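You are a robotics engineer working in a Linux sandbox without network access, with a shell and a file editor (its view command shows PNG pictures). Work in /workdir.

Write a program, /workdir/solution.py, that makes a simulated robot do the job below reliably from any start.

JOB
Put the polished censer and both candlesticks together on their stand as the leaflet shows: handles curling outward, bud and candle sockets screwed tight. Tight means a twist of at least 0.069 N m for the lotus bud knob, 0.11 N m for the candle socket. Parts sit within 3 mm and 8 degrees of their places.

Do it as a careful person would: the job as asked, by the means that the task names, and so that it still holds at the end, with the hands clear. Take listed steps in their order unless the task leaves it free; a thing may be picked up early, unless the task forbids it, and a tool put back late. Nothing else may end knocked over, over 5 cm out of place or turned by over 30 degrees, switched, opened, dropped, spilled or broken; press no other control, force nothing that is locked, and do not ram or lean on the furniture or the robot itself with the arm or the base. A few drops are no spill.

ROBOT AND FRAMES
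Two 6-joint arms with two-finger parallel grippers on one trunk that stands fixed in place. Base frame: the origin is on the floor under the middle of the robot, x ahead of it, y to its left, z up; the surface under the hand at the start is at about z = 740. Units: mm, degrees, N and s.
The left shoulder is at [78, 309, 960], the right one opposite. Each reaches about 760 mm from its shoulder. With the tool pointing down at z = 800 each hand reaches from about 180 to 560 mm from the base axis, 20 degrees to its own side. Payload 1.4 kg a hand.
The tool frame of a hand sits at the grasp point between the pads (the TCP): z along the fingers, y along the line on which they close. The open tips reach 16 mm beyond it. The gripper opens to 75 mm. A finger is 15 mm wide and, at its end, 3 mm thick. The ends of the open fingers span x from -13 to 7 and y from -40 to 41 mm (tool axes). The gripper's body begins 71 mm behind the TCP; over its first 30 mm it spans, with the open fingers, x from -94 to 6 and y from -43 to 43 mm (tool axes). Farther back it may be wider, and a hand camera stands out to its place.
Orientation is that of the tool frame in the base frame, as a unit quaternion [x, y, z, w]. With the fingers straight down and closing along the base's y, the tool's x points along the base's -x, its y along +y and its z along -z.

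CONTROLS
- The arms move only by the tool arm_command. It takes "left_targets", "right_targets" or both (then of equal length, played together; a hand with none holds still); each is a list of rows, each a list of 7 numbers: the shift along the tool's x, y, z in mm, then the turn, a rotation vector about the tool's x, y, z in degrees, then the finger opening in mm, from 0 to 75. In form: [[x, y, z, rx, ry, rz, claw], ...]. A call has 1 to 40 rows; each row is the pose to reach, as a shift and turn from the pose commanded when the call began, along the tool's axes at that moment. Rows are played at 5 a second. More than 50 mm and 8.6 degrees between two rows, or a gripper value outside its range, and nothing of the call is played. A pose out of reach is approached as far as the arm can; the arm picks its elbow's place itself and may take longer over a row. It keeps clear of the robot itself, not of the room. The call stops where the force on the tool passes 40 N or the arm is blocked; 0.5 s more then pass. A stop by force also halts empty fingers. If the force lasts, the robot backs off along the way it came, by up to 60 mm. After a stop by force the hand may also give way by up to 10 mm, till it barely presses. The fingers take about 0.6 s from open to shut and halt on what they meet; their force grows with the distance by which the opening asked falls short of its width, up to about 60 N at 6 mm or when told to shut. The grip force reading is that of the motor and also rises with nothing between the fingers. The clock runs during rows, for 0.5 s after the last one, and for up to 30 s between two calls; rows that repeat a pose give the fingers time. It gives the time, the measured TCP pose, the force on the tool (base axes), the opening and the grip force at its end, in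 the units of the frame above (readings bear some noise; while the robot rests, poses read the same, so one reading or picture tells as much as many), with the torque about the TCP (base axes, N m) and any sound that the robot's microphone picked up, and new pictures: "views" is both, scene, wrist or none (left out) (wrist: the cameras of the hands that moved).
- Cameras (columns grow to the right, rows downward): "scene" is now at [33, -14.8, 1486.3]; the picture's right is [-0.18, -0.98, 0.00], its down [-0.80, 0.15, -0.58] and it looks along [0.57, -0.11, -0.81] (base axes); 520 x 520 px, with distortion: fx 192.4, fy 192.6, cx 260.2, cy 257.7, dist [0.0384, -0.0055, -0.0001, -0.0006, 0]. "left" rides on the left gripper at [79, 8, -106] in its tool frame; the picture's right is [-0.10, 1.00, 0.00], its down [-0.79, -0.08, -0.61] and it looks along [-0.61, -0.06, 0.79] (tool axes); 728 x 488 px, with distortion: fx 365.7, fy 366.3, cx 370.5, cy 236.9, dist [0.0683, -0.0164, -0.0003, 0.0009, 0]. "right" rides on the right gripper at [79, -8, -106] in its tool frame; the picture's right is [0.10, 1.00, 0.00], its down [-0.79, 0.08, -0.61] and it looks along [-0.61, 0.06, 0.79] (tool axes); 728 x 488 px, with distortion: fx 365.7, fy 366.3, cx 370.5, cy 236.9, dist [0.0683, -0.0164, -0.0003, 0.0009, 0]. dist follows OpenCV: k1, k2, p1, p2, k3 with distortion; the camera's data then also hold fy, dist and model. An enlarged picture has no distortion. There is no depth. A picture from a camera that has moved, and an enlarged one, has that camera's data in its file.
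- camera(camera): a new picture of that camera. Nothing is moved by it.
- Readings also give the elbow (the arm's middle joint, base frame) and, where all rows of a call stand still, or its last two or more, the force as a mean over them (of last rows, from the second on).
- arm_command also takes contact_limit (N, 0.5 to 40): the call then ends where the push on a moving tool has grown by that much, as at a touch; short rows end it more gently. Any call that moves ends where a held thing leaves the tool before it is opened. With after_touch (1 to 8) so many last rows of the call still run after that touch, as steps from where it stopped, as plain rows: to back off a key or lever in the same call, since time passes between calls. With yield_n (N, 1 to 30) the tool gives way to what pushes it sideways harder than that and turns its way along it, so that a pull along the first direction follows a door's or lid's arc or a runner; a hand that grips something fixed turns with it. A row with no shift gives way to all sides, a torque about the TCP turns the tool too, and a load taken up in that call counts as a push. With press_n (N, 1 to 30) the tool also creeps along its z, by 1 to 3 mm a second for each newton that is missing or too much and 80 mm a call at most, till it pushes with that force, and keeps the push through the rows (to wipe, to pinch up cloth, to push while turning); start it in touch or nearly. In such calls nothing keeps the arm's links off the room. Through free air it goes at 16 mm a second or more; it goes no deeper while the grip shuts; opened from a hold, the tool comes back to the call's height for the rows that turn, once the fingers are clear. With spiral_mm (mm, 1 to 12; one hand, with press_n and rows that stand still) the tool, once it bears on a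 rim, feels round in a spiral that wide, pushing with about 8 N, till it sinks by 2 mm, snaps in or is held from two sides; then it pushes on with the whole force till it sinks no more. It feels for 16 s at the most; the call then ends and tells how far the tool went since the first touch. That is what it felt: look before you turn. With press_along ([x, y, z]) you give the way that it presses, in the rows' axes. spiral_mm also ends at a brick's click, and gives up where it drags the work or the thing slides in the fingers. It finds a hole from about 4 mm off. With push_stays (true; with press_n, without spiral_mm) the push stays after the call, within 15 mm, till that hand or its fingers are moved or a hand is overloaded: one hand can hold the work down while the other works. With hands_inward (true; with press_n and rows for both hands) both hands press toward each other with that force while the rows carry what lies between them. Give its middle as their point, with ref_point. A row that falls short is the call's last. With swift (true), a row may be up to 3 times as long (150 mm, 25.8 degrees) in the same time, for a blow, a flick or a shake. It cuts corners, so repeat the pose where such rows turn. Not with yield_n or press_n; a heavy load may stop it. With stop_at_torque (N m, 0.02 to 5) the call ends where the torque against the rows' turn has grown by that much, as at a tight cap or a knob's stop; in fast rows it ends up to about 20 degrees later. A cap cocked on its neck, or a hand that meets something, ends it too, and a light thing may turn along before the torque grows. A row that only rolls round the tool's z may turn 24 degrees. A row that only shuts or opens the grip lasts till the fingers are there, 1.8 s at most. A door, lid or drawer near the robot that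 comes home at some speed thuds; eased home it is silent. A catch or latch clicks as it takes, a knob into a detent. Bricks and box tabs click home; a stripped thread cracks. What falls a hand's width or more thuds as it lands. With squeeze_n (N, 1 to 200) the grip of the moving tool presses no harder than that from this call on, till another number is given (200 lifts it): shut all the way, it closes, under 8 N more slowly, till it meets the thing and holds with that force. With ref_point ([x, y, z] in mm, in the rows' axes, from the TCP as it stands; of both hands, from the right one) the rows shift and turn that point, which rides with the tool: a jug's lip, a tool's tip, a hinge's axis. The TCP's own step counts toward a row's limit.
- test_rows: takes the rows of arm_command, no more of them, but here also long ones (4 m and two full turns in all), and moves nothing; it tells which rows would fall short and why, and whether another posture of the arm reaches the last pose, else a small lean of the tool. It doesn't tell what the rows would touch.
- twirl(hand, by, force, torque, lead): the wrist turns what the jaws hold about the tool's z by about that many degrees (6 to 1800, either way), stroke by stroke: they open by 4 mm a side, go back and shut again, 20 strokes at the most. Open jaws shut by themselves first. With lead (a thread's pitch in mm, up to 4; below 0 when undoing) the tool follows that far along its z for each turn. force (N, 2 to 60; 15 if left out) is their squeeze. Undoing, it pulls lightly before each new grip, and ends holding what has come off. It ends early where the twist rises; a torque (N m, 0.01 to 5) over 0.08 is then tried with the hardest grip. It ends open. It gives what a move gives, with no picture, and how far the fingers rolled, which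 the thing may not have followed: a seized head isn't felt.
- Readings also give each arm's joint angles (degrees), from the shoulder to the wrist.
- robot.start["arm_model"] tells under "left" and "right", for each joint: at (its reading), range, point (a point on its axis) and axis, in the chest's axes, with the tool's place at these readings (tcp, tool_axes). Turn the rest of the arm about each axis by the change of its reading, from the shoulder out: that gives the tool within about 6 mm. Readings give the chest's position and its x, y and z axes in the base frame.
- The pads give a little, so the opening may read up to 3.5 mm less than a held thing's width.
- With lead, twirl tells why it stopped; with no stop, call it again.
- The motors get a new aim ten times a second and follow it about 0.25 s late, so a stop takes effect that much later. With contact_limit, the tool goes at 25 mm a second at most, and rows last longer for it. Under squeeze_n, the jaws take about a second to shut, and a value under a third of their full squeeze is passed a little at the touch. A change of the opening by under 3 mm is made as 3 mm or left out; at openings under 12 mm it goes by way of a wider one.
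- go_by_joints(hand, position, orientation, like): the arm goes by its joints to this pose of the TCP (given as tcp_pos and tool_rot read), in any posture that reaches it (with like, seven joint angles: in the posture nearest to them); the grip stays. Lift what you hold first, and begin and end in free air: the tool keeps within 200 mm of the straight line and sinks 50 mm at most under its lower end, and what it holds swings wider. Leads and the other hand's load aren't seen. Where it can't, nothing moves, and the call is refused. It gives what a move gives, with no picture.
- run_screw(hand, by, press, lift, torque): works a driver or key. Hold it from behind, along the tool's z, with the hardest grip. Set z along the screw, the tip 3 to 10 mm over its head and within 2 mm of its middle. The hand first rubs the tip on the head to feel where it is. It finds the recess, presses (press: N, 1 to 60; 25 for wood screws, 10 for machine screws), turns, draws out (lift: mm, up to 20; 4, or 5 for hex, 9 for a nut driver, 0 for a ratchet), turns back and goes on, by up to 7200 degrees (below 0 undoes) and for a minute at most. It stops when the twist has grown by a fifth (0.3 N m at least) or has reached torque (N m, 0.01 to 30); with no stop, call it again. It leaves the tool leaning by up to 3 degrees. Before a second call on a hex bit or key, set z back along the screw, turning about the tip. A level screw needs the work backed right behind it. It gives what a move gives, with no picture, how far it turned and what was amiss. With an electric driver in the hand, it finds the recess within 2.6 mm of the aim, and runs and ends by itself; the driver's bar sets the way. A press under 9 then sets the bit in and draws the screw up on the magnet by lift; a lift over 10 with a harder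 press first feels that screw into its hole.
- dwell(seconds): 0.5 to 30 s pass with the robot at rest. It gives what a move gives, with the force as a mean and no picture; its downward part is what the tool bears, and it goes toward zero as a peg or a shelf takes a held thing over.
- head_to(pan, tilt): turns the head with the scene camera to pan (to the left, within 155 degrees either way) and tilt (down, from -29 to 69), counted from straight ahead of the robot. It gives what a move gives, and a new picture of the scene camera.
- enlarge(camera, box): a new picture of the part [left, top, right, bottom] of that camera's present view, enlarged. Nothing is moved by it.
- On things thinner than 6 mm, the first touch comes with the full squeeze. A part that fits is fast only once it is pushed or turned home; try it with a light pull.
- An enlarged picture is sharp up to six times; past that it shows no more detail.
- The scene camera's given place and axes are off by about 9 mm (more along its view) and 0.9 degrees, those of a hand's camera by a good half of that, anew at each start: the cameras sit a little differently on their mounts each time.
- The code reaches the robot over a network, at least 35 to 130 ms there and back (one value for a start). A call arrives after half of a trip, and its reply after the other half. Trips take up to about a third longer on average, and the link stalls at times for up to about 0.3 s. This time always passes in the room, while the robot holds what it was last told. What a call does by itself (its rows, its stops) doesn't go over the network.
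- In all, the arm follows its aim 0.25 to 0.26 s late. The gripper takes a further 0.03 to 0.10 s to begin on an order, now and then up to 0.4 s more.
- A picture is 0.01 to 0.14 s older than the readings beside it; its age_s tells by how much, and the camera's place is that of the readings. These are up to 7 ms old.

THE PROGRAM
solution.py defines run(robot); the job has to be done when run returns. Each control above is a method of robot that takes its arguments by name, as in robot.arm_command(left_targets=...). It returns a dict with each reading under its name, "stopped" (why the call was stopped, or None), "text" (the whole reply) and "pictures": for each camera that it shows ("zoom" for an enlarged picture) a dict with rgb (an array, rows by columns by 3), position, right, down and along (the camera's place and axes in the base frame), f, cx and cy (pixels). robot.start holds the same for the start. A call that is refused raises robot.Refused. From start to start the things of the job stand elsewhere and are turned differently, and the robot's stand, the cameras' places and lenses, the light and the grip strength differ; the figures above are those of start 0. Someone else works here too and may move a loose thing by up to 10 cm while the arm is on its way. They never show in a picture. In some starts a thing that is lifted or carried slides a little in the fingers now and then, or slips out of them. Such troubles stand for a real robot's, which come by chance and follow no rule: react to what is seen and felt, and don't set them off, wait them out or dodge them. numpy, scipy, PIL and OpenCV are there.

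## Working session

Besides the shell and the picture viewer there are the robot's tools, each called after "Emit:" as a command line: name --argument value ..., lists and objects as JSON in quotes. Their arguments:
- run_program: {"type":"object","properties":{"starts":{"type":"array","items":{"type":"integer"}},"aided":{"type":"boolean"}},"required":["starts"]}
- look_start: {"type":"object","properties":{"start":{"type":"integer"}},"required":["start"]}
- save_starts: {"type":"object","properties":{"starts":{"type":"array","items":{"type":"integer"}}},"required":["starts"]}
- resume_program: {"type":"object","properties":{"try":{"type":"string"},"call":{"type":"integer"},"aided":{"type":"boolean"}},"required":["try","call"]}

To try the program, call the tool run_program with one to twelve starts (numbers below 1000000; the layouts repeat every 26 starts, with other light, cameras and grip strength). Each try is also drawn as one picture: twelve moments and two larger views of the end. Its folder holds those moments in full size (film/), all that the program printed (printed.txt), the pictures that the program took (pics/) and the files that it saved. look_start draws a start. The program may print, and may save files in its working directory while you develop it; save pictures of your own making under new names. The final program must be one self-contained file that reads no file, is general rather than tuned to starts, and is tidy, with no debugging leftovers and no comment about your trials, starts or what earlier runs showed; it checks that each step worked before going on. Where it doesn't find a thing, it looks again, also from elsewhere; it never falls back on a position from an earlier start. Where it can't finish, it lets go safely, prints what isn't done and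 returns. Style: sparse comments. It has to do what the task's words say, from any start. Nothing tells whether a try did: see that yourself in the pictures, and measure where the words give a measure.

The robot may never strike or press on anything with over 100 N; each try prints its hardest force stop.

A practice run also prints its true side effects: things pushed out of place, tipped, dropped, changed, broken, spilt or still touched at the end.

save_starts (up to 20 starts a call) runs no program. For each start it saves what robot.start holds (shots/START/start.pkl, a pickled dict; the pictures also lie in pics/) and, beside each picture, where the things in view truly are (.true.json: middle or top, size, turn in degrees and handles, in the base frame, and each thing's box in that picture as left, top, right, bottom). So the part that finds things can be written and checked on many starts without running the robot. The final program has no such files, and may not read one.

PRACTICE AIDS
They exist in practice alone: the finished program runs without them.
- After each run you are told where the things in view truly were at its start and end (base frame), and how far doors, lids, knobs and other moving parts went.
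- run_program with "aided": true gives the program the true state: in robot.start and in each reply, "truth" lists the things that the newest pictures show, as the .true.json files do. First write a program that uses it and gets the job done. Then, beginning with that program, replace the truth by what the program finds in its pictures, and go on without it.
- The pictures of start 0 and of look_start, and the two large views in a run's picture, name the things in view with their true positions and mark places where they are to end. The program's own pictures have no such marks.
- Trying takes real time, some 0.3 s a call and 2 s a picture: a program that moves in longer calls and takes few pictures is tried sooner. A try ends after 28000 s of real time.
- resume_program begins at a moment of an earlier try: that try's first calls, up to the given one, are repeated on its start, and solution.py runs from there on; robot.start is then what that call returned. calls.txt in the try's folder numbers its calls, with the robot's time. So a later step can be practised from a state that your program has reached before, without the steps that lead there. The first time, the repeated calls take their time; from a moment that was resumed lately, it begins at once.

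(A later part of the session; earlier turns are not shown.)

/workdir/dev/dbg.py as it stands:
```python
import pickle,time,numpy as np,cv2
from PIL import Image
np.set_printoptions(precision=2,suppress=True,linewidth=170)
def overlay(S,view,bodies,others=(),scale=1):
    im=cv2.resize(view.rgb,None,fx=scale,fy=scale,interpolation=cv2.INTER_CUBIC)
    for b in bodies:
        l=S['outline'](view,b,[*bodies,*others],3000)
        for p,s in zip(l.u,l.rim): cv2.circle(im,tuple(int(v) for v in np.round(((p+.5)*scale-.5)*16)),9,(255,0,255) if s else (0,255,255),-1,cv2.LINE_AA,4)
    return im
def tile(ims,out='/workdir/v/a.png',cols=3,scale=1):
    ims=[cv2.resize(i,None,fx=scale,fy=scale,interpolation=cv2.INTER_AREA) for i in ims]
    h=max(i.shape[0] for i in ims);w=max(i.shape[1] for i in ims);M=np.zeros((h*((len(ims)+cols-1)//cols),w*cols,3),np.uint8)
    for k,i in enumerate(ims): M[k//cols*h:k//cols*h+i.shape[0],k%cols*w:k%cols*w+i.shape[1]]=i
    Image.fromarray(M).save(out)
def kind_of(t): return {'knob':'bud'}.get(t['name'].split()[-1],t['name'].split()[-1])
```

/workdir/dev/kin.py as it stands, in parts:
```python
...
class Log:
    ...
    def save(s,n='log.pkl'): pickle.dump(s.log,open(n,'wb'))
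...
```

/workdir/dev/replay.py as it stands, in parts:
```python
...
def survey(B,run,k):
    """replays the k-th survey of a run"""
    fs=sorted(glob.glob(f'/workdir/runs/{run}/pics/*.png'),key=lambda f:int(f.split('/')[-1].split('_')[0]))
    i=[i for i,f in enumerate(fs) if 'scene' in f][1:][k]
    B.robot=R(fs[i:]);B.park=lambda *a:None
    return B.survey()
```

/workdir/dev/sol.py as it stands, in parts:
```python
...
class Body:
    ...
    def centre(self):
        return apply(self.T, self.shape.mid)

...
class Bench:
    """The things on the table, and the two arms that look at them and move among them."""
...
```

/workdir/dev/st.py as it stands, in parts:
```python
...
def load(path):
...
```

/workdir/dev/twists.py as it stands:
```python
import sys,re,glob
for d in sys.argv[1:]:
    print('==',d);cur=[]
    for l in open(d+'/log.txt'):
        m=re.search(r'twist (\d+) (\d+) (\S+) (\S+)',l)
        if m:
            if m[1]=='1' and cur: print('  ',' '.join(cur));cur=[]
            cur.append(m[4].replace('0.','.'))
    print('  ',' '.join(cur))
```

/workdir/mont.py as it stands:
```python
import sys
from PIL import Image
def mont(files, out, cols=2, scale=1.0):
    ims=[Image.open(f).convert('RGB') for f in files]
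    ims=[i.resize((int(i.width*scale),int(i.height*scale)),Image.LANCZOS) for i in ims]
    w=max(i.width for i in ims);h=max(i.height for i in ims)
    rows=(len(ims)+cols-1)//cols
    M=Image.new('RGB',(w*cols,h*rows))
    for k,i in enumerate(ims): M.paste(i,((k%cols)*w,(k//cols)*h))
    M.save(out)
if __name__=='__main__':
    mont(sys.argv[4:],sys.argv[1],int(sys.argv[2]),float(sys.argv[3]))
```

```bash
cd /workdir; md5sum solution.py dev/final_v1.py; ls runs/064_start41 runs/064_start41/film; ls runs/064_start41/pics | wc -l; head -5 runs/064_start41/calls.txt; python dev/twists.py runs/056_start3* runs/054_start27 runs/048_start17
```

```text
7533b269bdefdace1f8d6e07d37f9f91  solution.py
7533b269bdefdace1f8d6e07d37f9f91  dev/final_v1.py
runs/064_start41:
calls.txt
film
film.png
pics
printed.txt
solution.py

runs/064_start41/film:
00_0s.png
01_55s.png
02_112s.png
03_205s.png
04_317s.png
05_467s.png
06_687s.png
07_852s.png
08_1034s.png
09_1340s.png
10_1618s.png
11_1819s.png
526
1 0.8 s go_by_joints
2 1.6 s go_by_joints
3 5.8 s arm_command
4 6.5 s go_by_joints
5 10.2 s arm_command
== runs/056_start30
   .00 .03 .00 .02 .04 .06 .01 .02 .03 .02 .04 .05 .06 .18 .23
   .04 .03 .03 .05 .03 .07 .02 .07 .19 .24 .21
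   .03 .02 .04 .04 .04 .06 .07 .06 .05 .03 .19 .21 .18 .17 .22 .18 .27
== runs/056_start31
   
== runs/056_start32
   .03 .08 .04 .07 .08 .08 .04 .05 .08 .03 .02 .08 .04 .24 .29
   .05 .05 .10 .04 .05 .09 .05 .06 .25 .29 .27
   .05 .06 .05 .03 .03 .06 .04 .08 .31 .37 .32
== runs/056_start34
   .05 .10 .05 .02 .03 .06 .07 .06 .02 .05 .09 .04 .06 .22 .24
   .05 .03 .05 .08 .03 .05 .05 .05 .26 .27 .30
   .04 .08 .08 .04 .03 .03 .08 .03 .16 .23 .25
== runs/056_start35
   .07 .09 .10 .11 .12 .09 .09 .08 .09 .11 .07 .09 .12 .32 .31
   .06 .06 .04 .06 .13 .07 .10 .07 .21 .35 .36
   .11 .11 .12 .10 .04 .06 .10 .08 .23 .38 .30
== runs/056_start36
   .13 .09 .12 .11 .11 .10 .09 .08 .07 .10 .08 .11 .10 .23 .29
   .10 .06 .12 .09 .10 .10 .13 .11 .30 .32 .38
   .11 .09 .12 .02 .06 .05 .07 .08 .24 .25 .32
== runs/056_start37
   .11 .11 .10 .07 .09 .11 .09 .11 .14 .09 .11 .08 .12 .27 .25
   .11 .08 .09 .08 .08 .09 .09 .09 .36 .38 .24
   .03 .09 .04 .04 .04 .05 .07 .06 .16 .31 .22
== runs/056_start38
   .05 .03 .01 .08 .08 .06 .06 .12 .01 .06 .03 .05 .09 .23 .21
   .09 .08 .07 .04 .06 .08 .09 .03 .28 .29 .28
   .04 .04 .05 .06 .05 .04 .08 .02 .28 .30 .25
== runs/054_start27
   .07 .04 .14 .07 .11 .07 .11 .09 .09 .11 .10 .07 .09 .27 .27
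   .10 .10 .10 .09 .12 .09 .08 .11 .27 .24 .27 .27 .22 .26 .21 .21 .31 .31
   .06 .11 .08 .09 .10 .13 .08 .06 .32 .27 .30
== runs/048_start17
   .04 .02 .03 .02 .05 .05 .05 .04 .06 .09 .08 .09 .07 .15 .12 .12 .15 .17 .17 .17 .14 .15 .12 .18 .15 .20 .15 .17 .17 .17 .10 .24 .24
   .05 .06 .07 .07 .06 .08 .03 .07 .31 .30 .31
   .07 .08 .04 .05 .09 .06 .07 .04 .30 .34 .31
```

View /workdir/runs/064_start41/film.png

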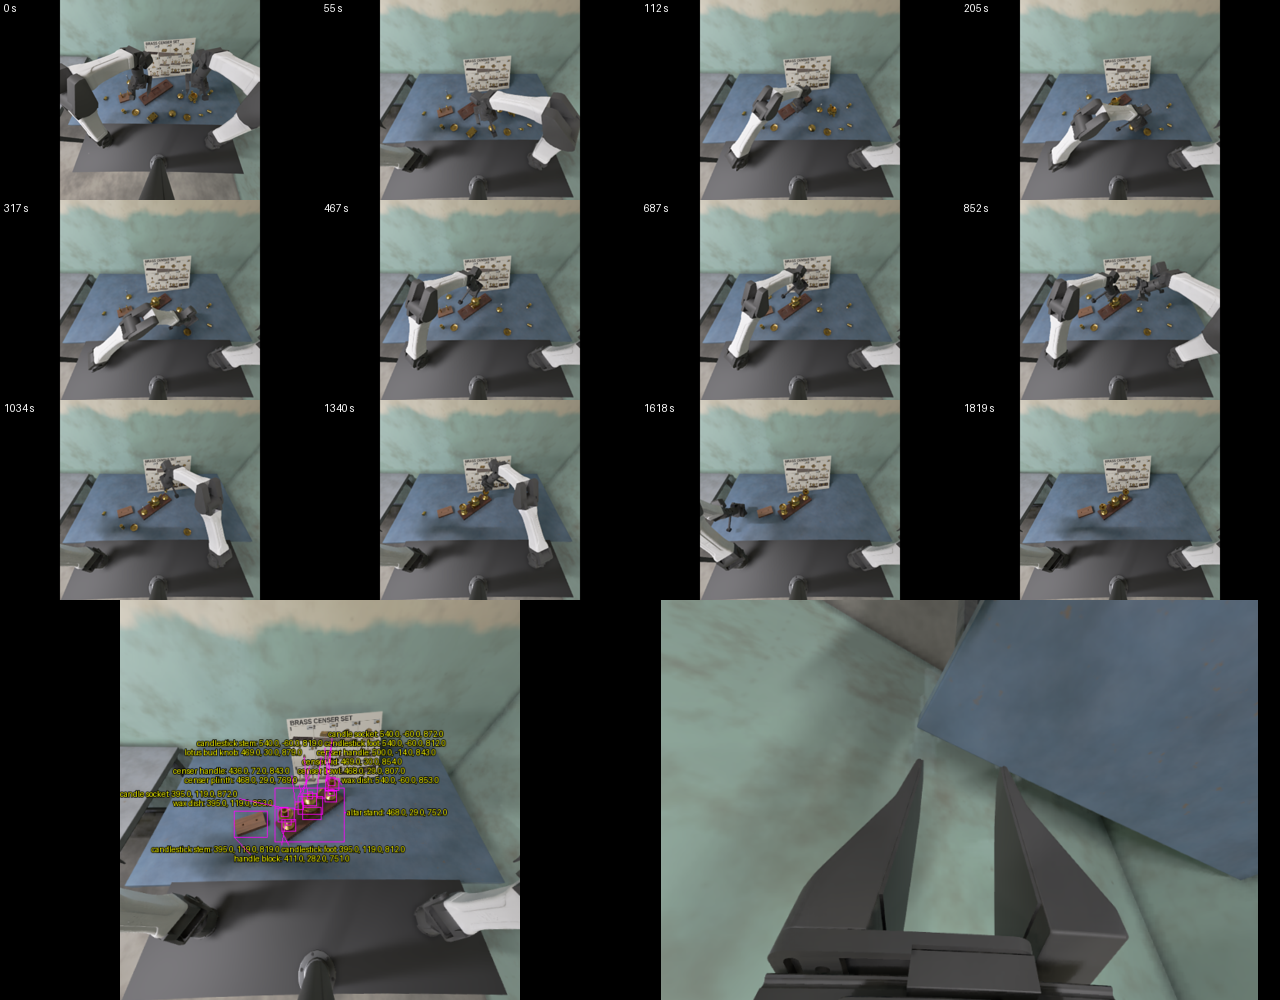

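Emit:
run_program --starts '[43,44,45,46,47,48]'

```text
start 43: the program ran to its end; ended at 1463 s after 872 calls; force stops 0; side effects: none; picture: runs/065_start43/film.png
truly, at the start (base frame, mm): altar stand middle [518.0, 66.0, 752.0], turned -114.0 degrees; censer plinth middle [427.0, -158.0, 751.0], turned -49.0 degrees; censer bowl middle [549.0, -388.0, 774.0], turned 74.0 degrees; censer lid middle [325.0, 109.0, 758.0], turned -175.0 degrees; censer handle middle [595.0, 405.0, 779.0], turned 22.0 degrees; candlestick foot middle [371.0, 400.0, 794.0], turned 92.0 degrees; candlestick stem middle [507.0, 264.0, 767.0], turned 158.0 degrees; wax dish middle [334.0, 271.0, 746.0], turned -18.0 degrees; censer handle middle [617.0, 353.0, 779.0], turned 22.0 degrees; candlestick foot middle [667.0, -192.0, 794.0], turned -160.0 degrees; candlestick stem middle [296.0, -199.0, 767.0], turned -74.0 degrees; wax dish middle [421.0, -417.0, 746.0], turned -156.0 degrees; lotus bud knob middle [664.0, -294.0, 750.0], turned 52.0 degrees; candle socket middle [282.0, 186.0, 751.0], turned 34.0 degrees; candle socket middle [461.0, -289.0, 751.0], turned 10.0 degrees; handle block middle [597.0, 375.0, 751.0], turned -68.0 degrees
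truly, at the end (base frame, mm): altar stand middle [433.0, 62.0, 752.0], turned -119.0 degrees; censer plinth middle [433.0, 62.0, 769.0], turned 60.0 degrees; censer bowl middle [433.0, 62.0, 807.0], turned 59.0 degrees; censer lid middle [433.0, 63.0, 854.0], turned -40.0 degrees; censer handle middle [405.0, 16.0, 843.0], turned -120.0 degrees; candlestick foot middle [377.0, -39.0, 812.0], turned 136.0 degrees; candlestick stem middle [376.0, -40.0, 819.0], turned -173.0 degrees; wax dish middle [488.0, 163.0, 853.0], turned 48.0 degrees; censer handle middle [461.0, 108.0, 843.0], turned 59.0 degrees; candlestick foot middle [488.0, 162.0, 812.0], turned -110.0 degrees; candlestick stem middle [488.0, 163.0, 819.0], turned 33.0 degrees; wax dish middle [376.0, -40.0, 853.0], turned -37.0 degrees; lotus bud knob middle [433.0, 63.0, 879.0], turned 103.0 degrees; candle socket middle [488.0, 162.0, 872.0], turned -119.0 degrees; candle socket middle [377.0, -39.0, 872.0], turned 158.0 degrees
the bud is tight at 0.15 N m
the socket is tight at 0.22 N m
the socket is tight at 0.27 N m
The set is assembled.

start 44: the program ran to its end; ended at 1532 s after 934 calls; force stops 0; side effects: none; picture: runs/065_start44/film.png
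truly, at the start (base frame, mm): altar stand middle [402.0, -1.0, 752.0], turned -88.0 degrees; censer plinth middle [545.0, -231.0, 751.0], turned 172.0 degrees; censer bowl middle [570.0, -469.0, 774.0], turned 114.0 degrees; censer lid middle [241.0, 25.0, 758.0], turned 40.0 degrees; censer handle middle [493.0, 284.0, 779.0], turned -12.0 degrees; candlestick foot middle [479.0, 387.0, 794.0], turned -166.0 degrees; candlestick stem middle [329.0, 359.0, 767.0], turned -177.0 degrees; wax dish middle [568.0, 41.0, 746.0], turned -164.0 degrees; candlestick foot middle [414.0, -460.0, 794.0], turned 131.0 degrees; candlestick stem middle [440.0, -294.0, 767.0], turned 64.0 degrees; wax dish middle [525.0, -340.0, 746.0], turned 23.0 degrees; lotus bud knob middle [595.0, -171.0, 750.0], turned 12.0 degrees; candle socket middle [484.0, -157.0, 751.0], turned 78.0 degrees; handle block middle [478.0, 258.0, 751.0], turned -102.0 degrees
truly, at the end (base frame, mm): altar stand middle [402.0, -1.0, 752.0], turned -88.0 degrees; censer plinth middle [402.0, -1.0, 769.0], turned -89.0 degrees; censer bowl middle [401.0, 0.0, 807.0], turned 90.0 degrees; censer lid middle [401.0, 0.0, 854.0], turned 152.0 degrees; censer handle middle [401.0, 54.0, 843.0], turned 90.0 degrees; candlestick foot middle [398.0, 115.0, 812.0], turned -143.0 degrees; candlestick stem middle [398.0, 114.0, 819.0], turned -153.0 degrees; wax dish middle [398.0, 114.0, 853.0], turned -93.0 degrees; censer handle middle [401.0, -54.0, 843.0], turned -89.0 degrees; candlestick foot middle [406.0, -115.0, 812.0], turned -95.0 degrees; candlestick stem middle [405.0, -116.0, 819.0], turned 82.0 degrees; wax dish middle [406.0, -116.0, 853.0], turned 143.0 degrees; lotus bud knob middle [401.0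, 0.0, 879.0], turned 81.0 degrees; candle socket middle [398.0, 115.0, 872.0], turned -170.0 degrees; candle socket middle [406.0, -115.0, 872.0], turned -79.0 degrees; handle block middle [477.0, 258.0, 751.0], turned -102.0 degrees
the right arm stopped in row 5 (right hand): the held thing left the tool; the commanded pose is now the measured one
the bud is tight at 0.17 N m
the socket is tight at 0.21 N m
the socket is tight at 0.28 N m
The set is assembled.

start 45: the program ran to its end; ended at 1628 s after 1012 calls; force stops 0; side effects: none; picture: runs/065_start45/film.png
truly, at the start (base frame, mm): altar stand middle [491.0, -120.0, 752.0], turned -94.0 degrees; censer plinth middle [422.0, 105.0, 751.0], turned 93.0 degrees; censer bowl middle [624.0, -310.0, 774.0], turned -62.0 degrees; censer lid middle [324.0, 14.0, 758.0], turned 67.0 degrees; censer handle middle [572.0, 227.0, 779.0], turned 3.0 degrees; candlestick foot middle [606.0, -68.0, 794.0], turned -18.0 degrees; candlestick stem middle [642.0, 373.0, 767.0], turned 65.0 degrees; wax dish middle [451.0, 354.0, 746.0], turned -15.0 degrees; censer handle middle [575.0, 171.0, 779.0], turned 3.0 degrees; candlestick foot middle [677.0, -162.0, 794.0], turned -23.0 degrees; candlestick stem middle [336.0, -265.0, 767.0], turned 115.0 degrees; wax dish middle [370.0, -141.0, 746.0], turned -74.0 degrees; lotus bud knob middle [397.0, -393.0, 750.0], turned -30.0 degrees; candle socket middle [604.0, 2.0, 751.0], turned 110.0 degrees; candle socket middle [393.0, -305.0, 751.0], turned -90.0 degrees; handle block middle [563.0, 199.0, 751.0], turned -87.0 degrees
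truly, at the end (base frame, mm): altar stand middle [391.0, 78.0, 752.0], turned -108.0 degrees; censer plinth middle [391.0, 78.0, 769.0], turned 72.0 degrees; censer bowl middle [391.0, 78.0, 807.0], turned 71.0 degrees; censer lid middle [390.0, 77.0, 854.0], turned -117.0 degrees; censer handle middle [373.0, 27.0, 843.0], turned -109.0 degrees; candlestick foot middle [355.0, -31.0, 812.0], turned 95.0 degrees; candlestick stem middle [428.0, 188.0, 819.0], turned 124.0 degrees; wax dish middle [427.0, 188.0, 853.0], turned 43.0 degrees; censer handle middle [408.0, 128.0, 843.0], turned 70.0 degrees; candlestick foot middle [427.0, 188.0, 812.0], turned 80.0 degrees; wax dish middle [354.0, -32.0, 853.0], turned 40.0 degrees; lotus bud knob middle [390.0, 77.0, 879.0], turned -124.0 degrees; candle socket middle [427.0, 188.0, 872.0], turned 38.0 degrees; candle socket middle [355.0, -31.0, 872.0], turned -55.0 degrees
the bud is tight at 0.14 N m
the foot cannot be put there as it is held
the foot cannot be put there as it is held
the socket is tight at 0.23 N m
the socket is tight at 0.25 N m
The set is assembled.

start 46: the program ran to its end; ended at 1754 s after 1122 calls; force stops 0; side effects: none; picture: runs/065_start46/film.png
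truly, at the start (base frame, mm): altar stand middle [492.0, 141.0, 752.0], turned -99.0 degrees; censer plinth middle [363.0, -87.0, 751.0], turned 180.0 degrees; censer bowl middle [472.0, -330.0, 774.0], turned 94.0 degrees; censer lid middle [364.0, 157.0, 758.0], turned -46.0 degrees; censer handle middle [594.0, 442.0, 779.0], turned -27.0 degrees; candlestick foot middle [375.0, 295.0, 794.0], turned 96.0 degrees; candlestick stem middle [457.0, 378.0, 767.0], turned 22.0 degrees; wax dish middle [666.0, 79.0, 746.0], turned 76.0 degrees; candlestick foot middle [636.0, -4.0, 794.0], turned -139.0 degrees; candlestick stem middle [500.0, -231.0, 767.0], turned -140.0 degrees; wax dish middle [331.0, -312.0, 746.0], turned -96.0 degrees; lotus bud knob middle [508.0, -150.0, 750.0], turned -172.0 degrees; candle socket middle [634.0, 168.0, 751.0], turned -168.0 degrees; candle socket middle [524.0, -98.0, 751.0], turned 99.0 degrees; handle block middle [572.0, 422.0, 751.0], turned -117.0 degrees
truly, at the end (base frame, mm): altar stand middle [446.0, 154.0, 752.0], turned -119.0 degrees; censer plinth middle [445.0, 154.0, 769.0], turned -119.0 degrees; censer bowl middle [445.0, 154.0, 807.0], turned 60.0 degrees; censer lid middle [445.0, 155.0, 854.0], turned 150.0 degrees; censer handle middle [472.0, 201.0, 843.0], turned 60.0 degrees; candlestick foot middle [389.0, 53.0, 812.0], turned 139.0 degrees; candlestick stem middle [389.0, 54.0, 819.0], turned 37.0 degrees; wax dish middle [500.0, 255.0, 853.0], turned 179.0 degrees; censer handle middle [418.0, 108.0, 843.0], turned -119.0 degrees; candlestick foot middle [500.0, 255.0, 812.0], turned -53.0 degrees; candlestick stem middle [500.0, 255.0, 819.0], turned 5.0 degrees; wax dish middle [389.0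, 54.0, 853.0], turned 40.0 degrees; lotus bud knob middle [445.0, 155.0, 879.0], turned 84.0 degrees; candle socket middle [500.0, 255.0, 872.0], turned -28.0 degrees; candle socket middle [389.0, 53.0, 872.0], turned -88.0 degrees
the lid is not where it was
the bud is tight at 0.18 N m
the right arm stopped in row 7 (right hand): the held thing left the tool; the commanded pose is now the measured one
the socket is tight at 0.25 N m
the socket is tight at 0.26 N m
The set is assembled.

start 47: the program ran to its end; ended at 1978 s after 1174 calls; force stops 0; side effects: none; picture: runs/065_start47/film.png
truly, at the start (base frame, mm): altar stand middle [454.0, -100.0, 752.0], turned -99.0 degrees; censer plinth middle [582.0, -52.0, 751.0], turned -111.0 degrees; censer bowl middle [492.0, -442.0, 774.0], turned 23.0 degrees; censer lid middle [581.0, 54.0, 758.0], turned 167.0 degrees; censer handle middle [520.0, 271.0, 779.0], turned -21.0 degrees; candlestick foot middle [368.0, 171.0, 794.0], turned 103.0 degrees; candlestick stem middle [486.0, 104.0, 767.0], turned -103.0 degrees; wax dish middle [636.0, 306.0, 746.0], turned 17.0 degrees; censer handle middle [500.0, 219.0, 779.0], turned -21.0 degrees; candlestick foot middle [592.0, -172.0, 794.0], turned -157.0 degrees; candlestick stem middle [613.0, -486.0, 767.0], turned 125.0 degrees; wax dish middle [461.0, -326.0, 746.0], turned 46.0 degrees; lotus bud knob middle [402.0, -548.0, 750.0], turned 159.0 degrees; candle socket middle [451.0, 365.0, 751.0], turned -2.0 degrees; handle block middle [501.0, 248.0, 751.0], turned -111.0 degrees
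truly, at the end (base frame, mm): altar stand middle [369.0, 144.0, 752.0], turned -83.0 degrees; censer plinth middle [370.0, 144.0, 769.0], turned -84.0 degrees; censer bowl middle [369.0, 143.0, 807.0], turned 96.0 degrees; censer lid middle [369.0, 144.0, 854.0], turned -152.0 degrees; censer handle middle [364.0, 197.0, 843.0], turned 94.0 degrees; candlestick foot middle [383.0, 30.0, 812.0], turned 158.0 degrees; candlestick stem middle [383.0, 30.0, 819.0], turned 18.0 degrees; wax dish middle [356.0, 259.0, 853.0], turned 67.0 degrees; censer handle middle [374.0, 90.0, 843.0], turned -84.0 degrees; candlestick foot middle [355.0, 259.0, 812.0], turned -77.0 degrees; candlestick stem middle [356.0, 259.0, 819.0], turned -67.0 degrees; wax dish middle [383.0, 30.0, 853.0], turned -163.0 degrees; lotus bud knob middle [369.0, 144.0, 879.0], turned 65.0 degrees; candle socket middle [383.0, 30.0, 872.0], turned 89.0 degrees; candle socket middle [355.0, 259.0, 872.0], turned 78.0 degrees
the stand is not where it was
the bud does not come tight
the bud is tight at 0.11 N m
the left arm stopped in row 8 (left hand): the held thing left the tool; the commanded pose is now the measured one
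the socket is tight at 0.20 N m
the socket is tight at 0.21 N m
The set is assembled.

start 48: the program ran to its end; ended at 470 s after 237 calls; force stops 0; side effects: none; picture: runs/065_start48/film.png
truly, at the start (base frame, mm): altar stand middle [317.0, -106.0, 752.0], turned -89.0 degrees; censer plinth middle [208.0, -273.0, 751.0], turned -173.0 degrees; censer bowl middle [426.0, -406.0, 774.0], turned 144.0 degrees; censer lid middle [196.0, -139.0, 758.0], turned 173.0 degrees; censer handle middle [413.0, 212.0, 779.0], turned 17.0 degrees; candlestick foot middle [534.0, 52.0, 794.0], turned -31.0 degrees; candlestick stem middle [254.0, 178.0, 767.0], turned -113.0 degrees; wax dish middle [378.0, 344.0, 746.0], turned -135.0 degrees; censer handle middle [429.0, 158.0, 779.0], turned 17.0 degrees; candlestick foot middle [340.0, -556.0, 794.0], turned 51.0 degrees; candlestick stem middle [405.0, -202.0, 767.0], turned -106.0 degrees; wax dish middle [308.0, -365.0, 746.0], turned -177.0 degrees; lotus bud knob middle [401.0, 61.0, 750.0], turned 2.0 degrees; candle socket middle [192.0, 42.0, 751.0], turned 81.0 degrees; candle socket middle [417.0, -105.0, 751.0], turned 168.0 degrees; handle block middle [412.0, 182.0, 751.0], turned -73.0 degrees
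truly, at the end (base frame, mm): altar stand middle [317.0, -106.0, 752.0], turned -89.0 degrees; censer plinth middle [208.0, -273.0, 751.0], turned -173.0 degrees; censer bowl middle [426.0, -406.0, 774.0], turned 144.0 degrees; censer lid middle [196.0, -139.0, 758.0], turned 173.0 degrees; censer handle middle [413.0, 212.0, 779.0], turned 17.0 degrees; candlestick foot middle [534.0, 52.0, 794.0], turned -31.0 degrees; candlestick stem middle [254.0, 178.0, 767.0], turned -113.0 degrees; wax dish middle [378.0, 344.0, 746.0], turned -135.0 degrees; censer handle middle [429.0, 158.0, 779.0], turned 17.0 degrees; candlestick foot middle [340.0, -556.0, 794.0], turned 51.0 degrees; candlestick stem middle [405.0, -202.0, 767.0], turned -106.0 degrees; wax dish middle [308.0, -365.0, 746.0], turned -177.0 degrees; lotus bud knob middle [401.0, 61.0, 750.0], turned 2.0 degrees; candle socket middle [192.0, 42.0, 751.0], turned 81.0 degrees; candle socket middle [417.0, -105.0, 751.0], turned 168.0 degrees
the dish is not where it was
the dish is not where it was
the dish is not where it was
the dish is not where it was
the dish is not where it was
the dish is not where it was
the dish is not where it was
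the dish is not where it was
the dish is not where it was
the dish is not where it was
the dish is not where it was
the dish is not where it was
Not in place: plinth, bowl, lid, bud, handle, foot, stem, dish, socket
```

```bash
cd /workdir; ls runs/065_start48/pics | grep -v zoom | grep png | head -60; sed -n 1,75p runs/065_start48/calls.txt | tr '\n' ';'
```

```text
000_left.png
000_right.png
000_scene.png
008_scene.png
021_left.png
024_left.png
028_left.png
031_left.png
039_right.png
042_right.png
046_right.png
049_right.png
056_left.png
062_scene.png
074_left.png
080_scene.png
092_left.png
098_scene.png
110_left.png
116_scene.png
128_left.png
133_scene.png
145_left.png
150_scene.png
162_left.png
167_scene.png
179_left.png
184_scene.png
196_left.png
201_scene.png
213_left.png
218_scene.png
230_left.png
235_scene.png
246_left.png
252_scene.png
1 0.8 s go_by_joints;2 1.6 s go_by_joints;3 4.8 s arm_command;4 5.6 s go_by_joints;5 9.0 s arm_command;6 9.8 s go_by_joints;7 11.0 s head_to;8 11.1 s enlarge;9 11.2 s enlarge;10 11.3 s enlarge;11 11.4 s enlarge;12 11.5 s enlarge;13 11.6 s enlarge;14 11.7 s enlarge;15 11.8 s enlarge;16 24.2 s arm_command;17 25.0 s go_by_joints;18 25.1 s enlarge;19 25.5 s camera;20 28.3 s arm_command;21 29.1 s go_by_joints;22 29.2 s camera;23 32.9 s arm_command;24 33.7 s go_by_joints;25 33.8 s camera;26 36.6 s arm_command;27 37.5 s go_by_joints;28 37.5 s camera;29 42.7 s arm_command;30 43.5 s go_by_joints;31 47.5 s arm_command;32 48.3 s go_by_joints;33 48.4 s enlarge;34 48.8 s camera;35 51.6 s arm_command;36 52.5 s go_by_joints;37 52.5 s camera;38 56.4 s arm_command;39 57.2 s go_by_joints;40 57.3 s camera;41 60.0 s arm_command;42 60.8 s go_by_joints;43 60.8 s camera;44 73.3 s arm_command;45 74.1 s go_by_joints;46 80.9 s arm_command;47 81.7 s go_by_joints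;48 81.8 s camera;49 83.2 s go_by_joints;50 84.0 s go_by_joints;51 90.8 s arm_command;52 91.6 s go_by_joints;53 92.7 s head_to;54 92.8 s enlarge;55 92.9 s enlarge;56 93.0 s enlarge;57 93.0 s enlarge;58 93.2 s enlarge;59 93.2 s enlarge;60 93.3 s enlarge;61 93.4 s enlarge;62 109.7 s arm_command;63 110.5 s go_by_joints;64 110.5 s camera;65 111.8 s go_by_joints;66 112.5 s go_by_joints;67 119.3 s arm_command;68 120.2 s go_by_joints;69 121.2 s head_to;70 121.3 s enlarge;71 121.4 s enlarge;72 121.5 s enlarge;73 121.6 s enlarge;74 121.7 s enlarge;75 121.8 s enlarge;
```

View /workdir/runs/065_start48/film.png

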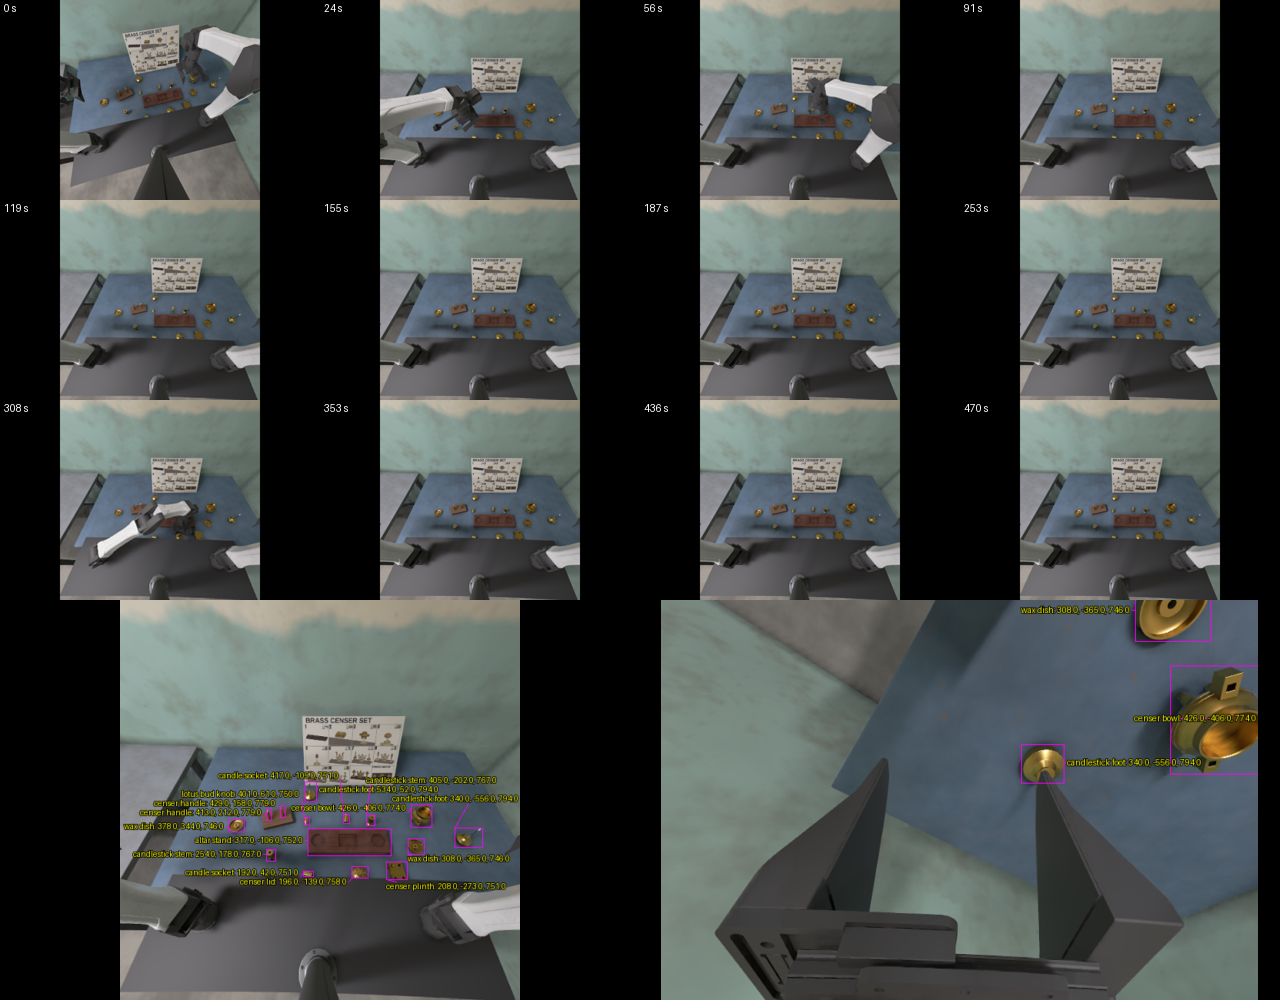

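View /workdir/runs/065_start45/film.png

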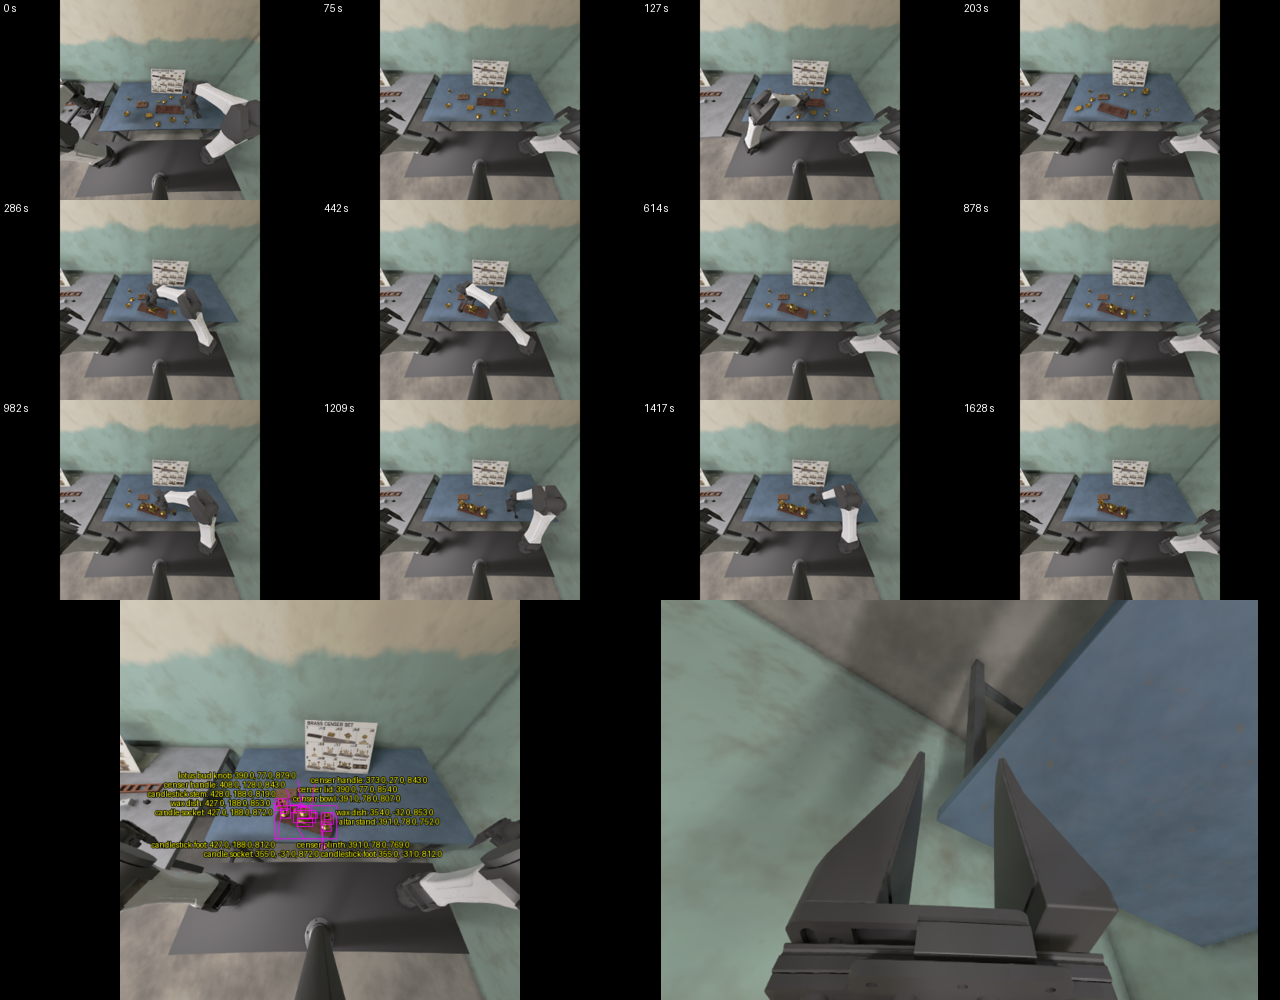

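```bash
cd /workdir; P=runs/065_start48/pics; python mont.py /tmp/m48.png 3 0.6 $P/021_left.png $P/024_left.png $P/028_left.png $P/031_left.png $P/056_left.png $P/074_left.png $P/128_left.png $P/196_left.png $P/246_left.png; ls $P | head -50 | tr '\n' ' '; cat $P/056_left.json; cat $P/246_left.json
```

```text
000_left.json 000_left.png 000_right.json 000_right.png 000_scene.json 000_scene.png 008_scene.json 008_scene.png 009_zoom.json 009_zoom.png 010_zoom.json 010_zoom.png 011_zoom.json 011_zoom.png 012_zoom.json 012_zoom.png 013_zoom.json 013_zoom.png 014_zoom.json 014_zoom.png 015_zoom.json 015_zoom.png 016_zoom.json 016_zoom.png 020_zoom.json 020_zoom.png 021_left.json 021_left.png 024_left.json 024_left.png 028_left.json 028_left.png 031_left.json 031_left.png 038_zoom.json 038_zoom.png 039_right.json 039_right.png 042_right.json 042_right.png 046_right.json 046_right.png 049_right.json 049_right.png 056_left.json 056_left.png 062_scene.json 062_scene.png 063_zoom.json 063_zoom.png {"position": [167.0, -141.8, 909.0], "right": [-0.1877, 0.9802, 0.0633], "down": [0.9398, 0.1606, 0.3015], "along": [0.2853, 0.116, -0.9514], "f": 365.7, "cx": 370.5, "cy": 236.9, "fy": 366.3, "dist": [0.0683, -0.0164, -0.0003, 0.0009, 0], "model": "radial", "age_s": 0.101}{"position": [167.7, -140.2, 912.8], "right": [-0.1805, 0.9827, 0.0411], "down": [0.9401, 0.16, 0.3011], "along": [0.2893, 0.0929, -0.9527], "f": 365.7, "cx": 370.5, "cy": 236.9, "fy": 366.3, "dist": [0.0683, -0.0164, -0.0003, 0.0009, 0], "model": "radial", "age_s": 0.105}
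```

View /tmp/m48.png

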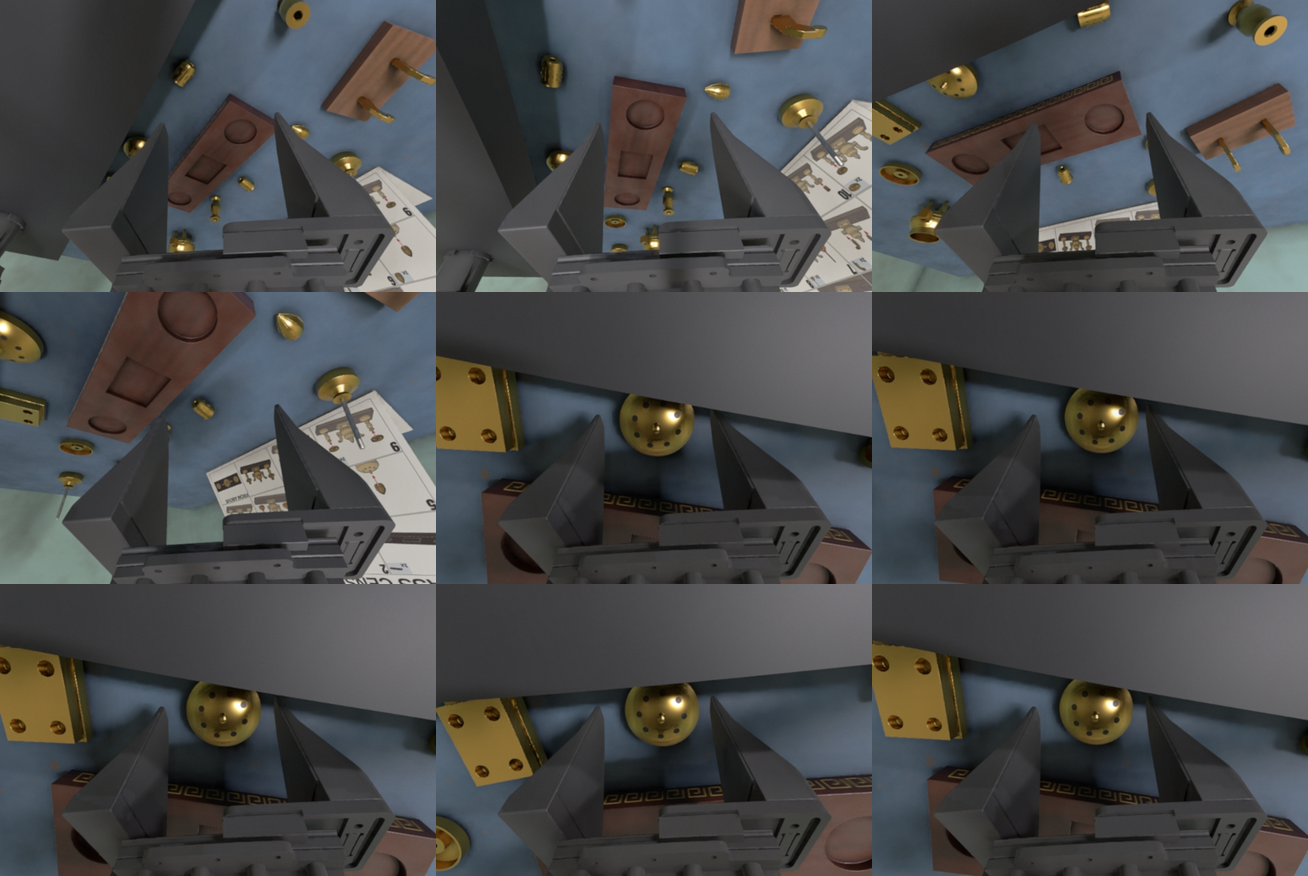

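```bash
cd /workdir; cat dev/replay.py; cat dev/st.py; cat dev/t_find.py; ls shots | tr '\n' ' '; python - <<'EOF'
import pickle
m=pickle.load(open('/workdir/dev/mosaics.pkl','rb'));print(type(m),len(m))
EOF
```

```text
from st import *
import json,glob
from PIL import Image
def pic(f):
    d=json.load(open(f[:-4]+'.json'));d['rgb']=np.array(Image.open(f).convert('RGB'));return d
class R:
    def __init__(s,files): s.files=list(files)
    def head_to(s,**k): return dict(pictures=dict(scene=pic(s.files.pop(0))))
    def enlarge(s,**k): return dict(pictures=dict(zoom=pic(s.files.pop(0))))
def survey(B,run,k):
    """replays the k-th survey of a run"""
    fs=sorted(glob.glob(f'/workdir/runs/{run}/pics/*.png'),key=lambda f:int(f.split('/')[-1].split('_')[0]))
    i=[i for i,f in enumerate(fs) if 'scene' in f][1:][k]
    B.robot=R(fs[i:]);B.park=lambda *a:None
    return B.survey()
import sys;sys.path.insert(0,'/workdir/dev')
from sol import *
import sol,pickle,time,os
np.set_printoptions(precision=2,suppress=True,linewidth=200)
sol.note=lambda *a,**k:None
def load(path):
    d=pickle.load(open(path,'rb'));b=Bench.__new__(Bench);vars(b).update(d['bench']);b.robot=None;vars(b).setdefault('tows',0);vars(b).setdefault('block_place',None)
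    b.things=[Thing(k,T) for k,T,_,_ in d['things']]
    for t,(_,_,i,x) in zip(b.things,d['things']): t.base=None if i is None else b.things[i];vars(t).update(x)
    for t in b.things:
        if t.base and not hasattr(t,'place'): t.place=inv(t.base.T)@t.T
    b.arms=[]
    for x in d['arms']:
        a=Arm.__new__(Arm);vars(a).update(x);a.held=None if a.held is None else b.things[a.held];b.arms.append(a)
    return b
import time;t=time.time()
from sol import *
from dbg import *
print('import',time.time()-t)
M=pickle.load(open('mosaics.pkl','rb'));ims=[]
for s,(m,truth) in M.items():
    t=time.time();v=View(m);T=find(v,[]);t=time.time()-t
    print(s,f'{t:.1f}s missing',dict(NEEDED-Counter(b.kind for b in T)),' '.join(f'{b.kind[:4]}{b.rating:.2f}'+''.join(f'({k[:3]}{r:.2f})' for k,r in getattr(b,'alt',{}).items() if k!=b.kind and r>b.rating-.25) for b in T))
    for b in T: b.cov=level_cov(15,5);b.base=None
    fit(v,[b for b in T if b.kind!='leaflet'],camera=spread([6,6,9,.9,.9,.9]),reach=(8,4,3,3))
    A,B=[],[];msg=''
    for tr in truth:
        c=[b for b in T if b.kind==kind_of(tr)]
        if not c: continue
        b=min(c,key=lambda b:norm(b.centre-tr['centre']));A.append(b.centre[:2]);B.append(tr['centre'][:2])
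        if b.kind not in ROUND or tr['tilt']>45: msg+=f" {b.kind[:4]} {wrap(yaw(b.T)-tr['yaw'],360 if b.kind in('handle','bud','socket') else 180):.0f}"
    A,B=np.array(A),np.array(B);a=(A-A.mean(0))@[1,1j];b=(B-B.mean(0))@[1,1j];k=(a.conj()@b)/(a.conj()@a)
    print('   off',(A-B).mean(0),'rot %.2f scale %.4f'%(np.degrees(np.angle(k)),abs(k)),'res',abs(a*k/abs(k)-b).round(1),msg)
    ims.append(overlay(globals(),v,T))

0 1 10 11 12 13 14 15 2 3 4 5 6 7 8 9 <class 'dict'> 8
```

```bash
cd /workdir/dev; export OPENBLAS_NUM_THREADS=1; cat > t_48.py <<'EOF'
from replay import *
from dbg import overlay
import sys
B=Bench.__new__(Bench);B.things=[];B.scene_error=None;B.rng=np.random.default_rng(0);B.arms=[]
lsa=sol.linear_sum_assignment
def spy(w,**k):
    f=sys._getframe(1)
    for row in f.f_locals['rows']:
        if row:
            t=max(row.values(),key=lambda t:t.rating);print('   ',t.centre.round(),' '.join(f'{k}{x.rating:.2f}/{x.score:.2f}' for k,x in sorted(row.items(),key=lambda p:-p[1].rating)))
    return lsa(w,**k)
sol.linear_sum_assignment=spy
sv=Bench.scene_view;last=[0]
def sv2(s): last[0]=sv(s);return last[0]
Bench.scene_view=sv2
survey(B,sys.argv[1],0)
for t in B.things: print(t.kind,t.centre.round(),round(t.score,2),round(t.contrast,2))
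im=overlay(vars(sol),last[0],B.things);Image.fromarray(np.array(im)).save('/tmp/s48.png')
EOF
python t_48.py 065_start48; grep -n "def overlay" -A10 dbg.py
```

```text
    [ 738. -142.  873.] leaflet1.18/0.53
    [-19. 185. 873.] leaflet1.15/0.75
    [442. 183. 751.] block1.17/0.53
    [ 336. -109.  752.] stand1.19/0.49
    [565.  49. 794.] foot1.02/0.62 lid0.95/0.41 dish0.92/0.33 stem0.69/0.22
    [ 441. -418.  774.] bowl1.23/0.60 plinth0.88/0.23 foot0.74/0.23
    [ 439. -110.  752.] socket1.22/0.70 bud1.01/0.35 stem0.79/0.30
    [ 425. -210.  768.] stem1.18/0.67 socket0.88/0.44 bud0.85/0.44
    [427.  60. 751.] bud1.26/0.83 socket0.89/0.36
    [409. 351. 758.] lid1.30/0.69 dish1.27/0.65 foot1.04/0.39
    [ 349. -567.  794.] foot1.10/0.66 lid1.05/0.40 dish1.03/0.36
    [ 321. -372.  747.] dish1.29/0.71 lid1.27/0.65 foot1.07/0.53
    [278. 184. 768.] stem1.20/0.64 socket1.01/0.36 bud0.85/0.44
    [ 221. -277.  751.] plinth1.07/0.58 lid0.98/0.31 dish0.95/0.22 foot0.87/0.19 bowl0.77/0.27
    [ 212. -141.  758.] lid0.93/0.50 stem0.82/0.26 foot0.81/0.27 dish0.81/0.26 plinth0.66/0.18 bowl0.63/0.22
    [214.  44. 751.] bud0.92/0.38 socket0.81/0.40 stem0.48/0.20
leaflet [ 738. -142.  873.] 0.53 0.11
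block [435. 177. 751.] 0.73 0.96
stand [ 334. -110.  753.] 0.84 0.6
handle [452. 154. 778.] 0.67 0.96
handle [436. 208. 778.] 0.45 0.95
foot [556.  45. 794.] 0.74 0.76
bowl [ 438. -412.  774.] 0.65 0.79
socket [ 434. -110.  752.] 0.77 1.0
stem [ 420. -208.  768.] 0.73 0.73
bud [421.  56. 751.] 0.8 1.0
lid [402. 340. 758.] 0.72 1.0
foot [ 349. -562.  794.] 0.75 0.73
dish [ 320. -369.  747.] 0.81 0.71
stem [275. 176. 768.] 0.69 0.73
plinth [ 221. -275.  751.] 0.62 0.67
dish [ 212. -141.  747.] 0.27 0.6
socket [210.  41. 752.] 0.38 0.48
4:def overlay(S,view,bodies,others=(),scale=1):
5-    im=cv2.resize(view.rgb,None,fx=scale,fy=scale,interpolation=cv2.INTER_CUBIC)
6-    for b in bodies:
7-        l=S['outline'](view,b,[*bodies,*others],3000)
8-        for p,s in zip(l.u,l.rim): cv2.circle(im,tuple(int(v) for v in np.round(((p+.5)*scale-.5)*16)),9,(255,0,255) if s else (0,255,255),-1,cv2.LINE_AA,4)
9-    return im
10-def tile(ims,out='/workdir/v/a.png',cols=3,scale=1):
11-    ims=[cv2.resize(i,None,fx=scale,fy=scale,interpolation=cv2.INTER_AREA) for i in ims]
12-    h=max(i.shape[0] for i in ims);w=max(i.shape[1] for i in ims);M=np.zeros((h*((len(ims)+cols-1)//cols),w*cols,3),np.uint8)
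13-    for k,i in enumerate(ims): M[k//cols*h:k//cols*h+i.shape[0],k%cols*w:k%cols*w+i.shape[1]]=i
14-    Image.fromarray(M).save(out)
```

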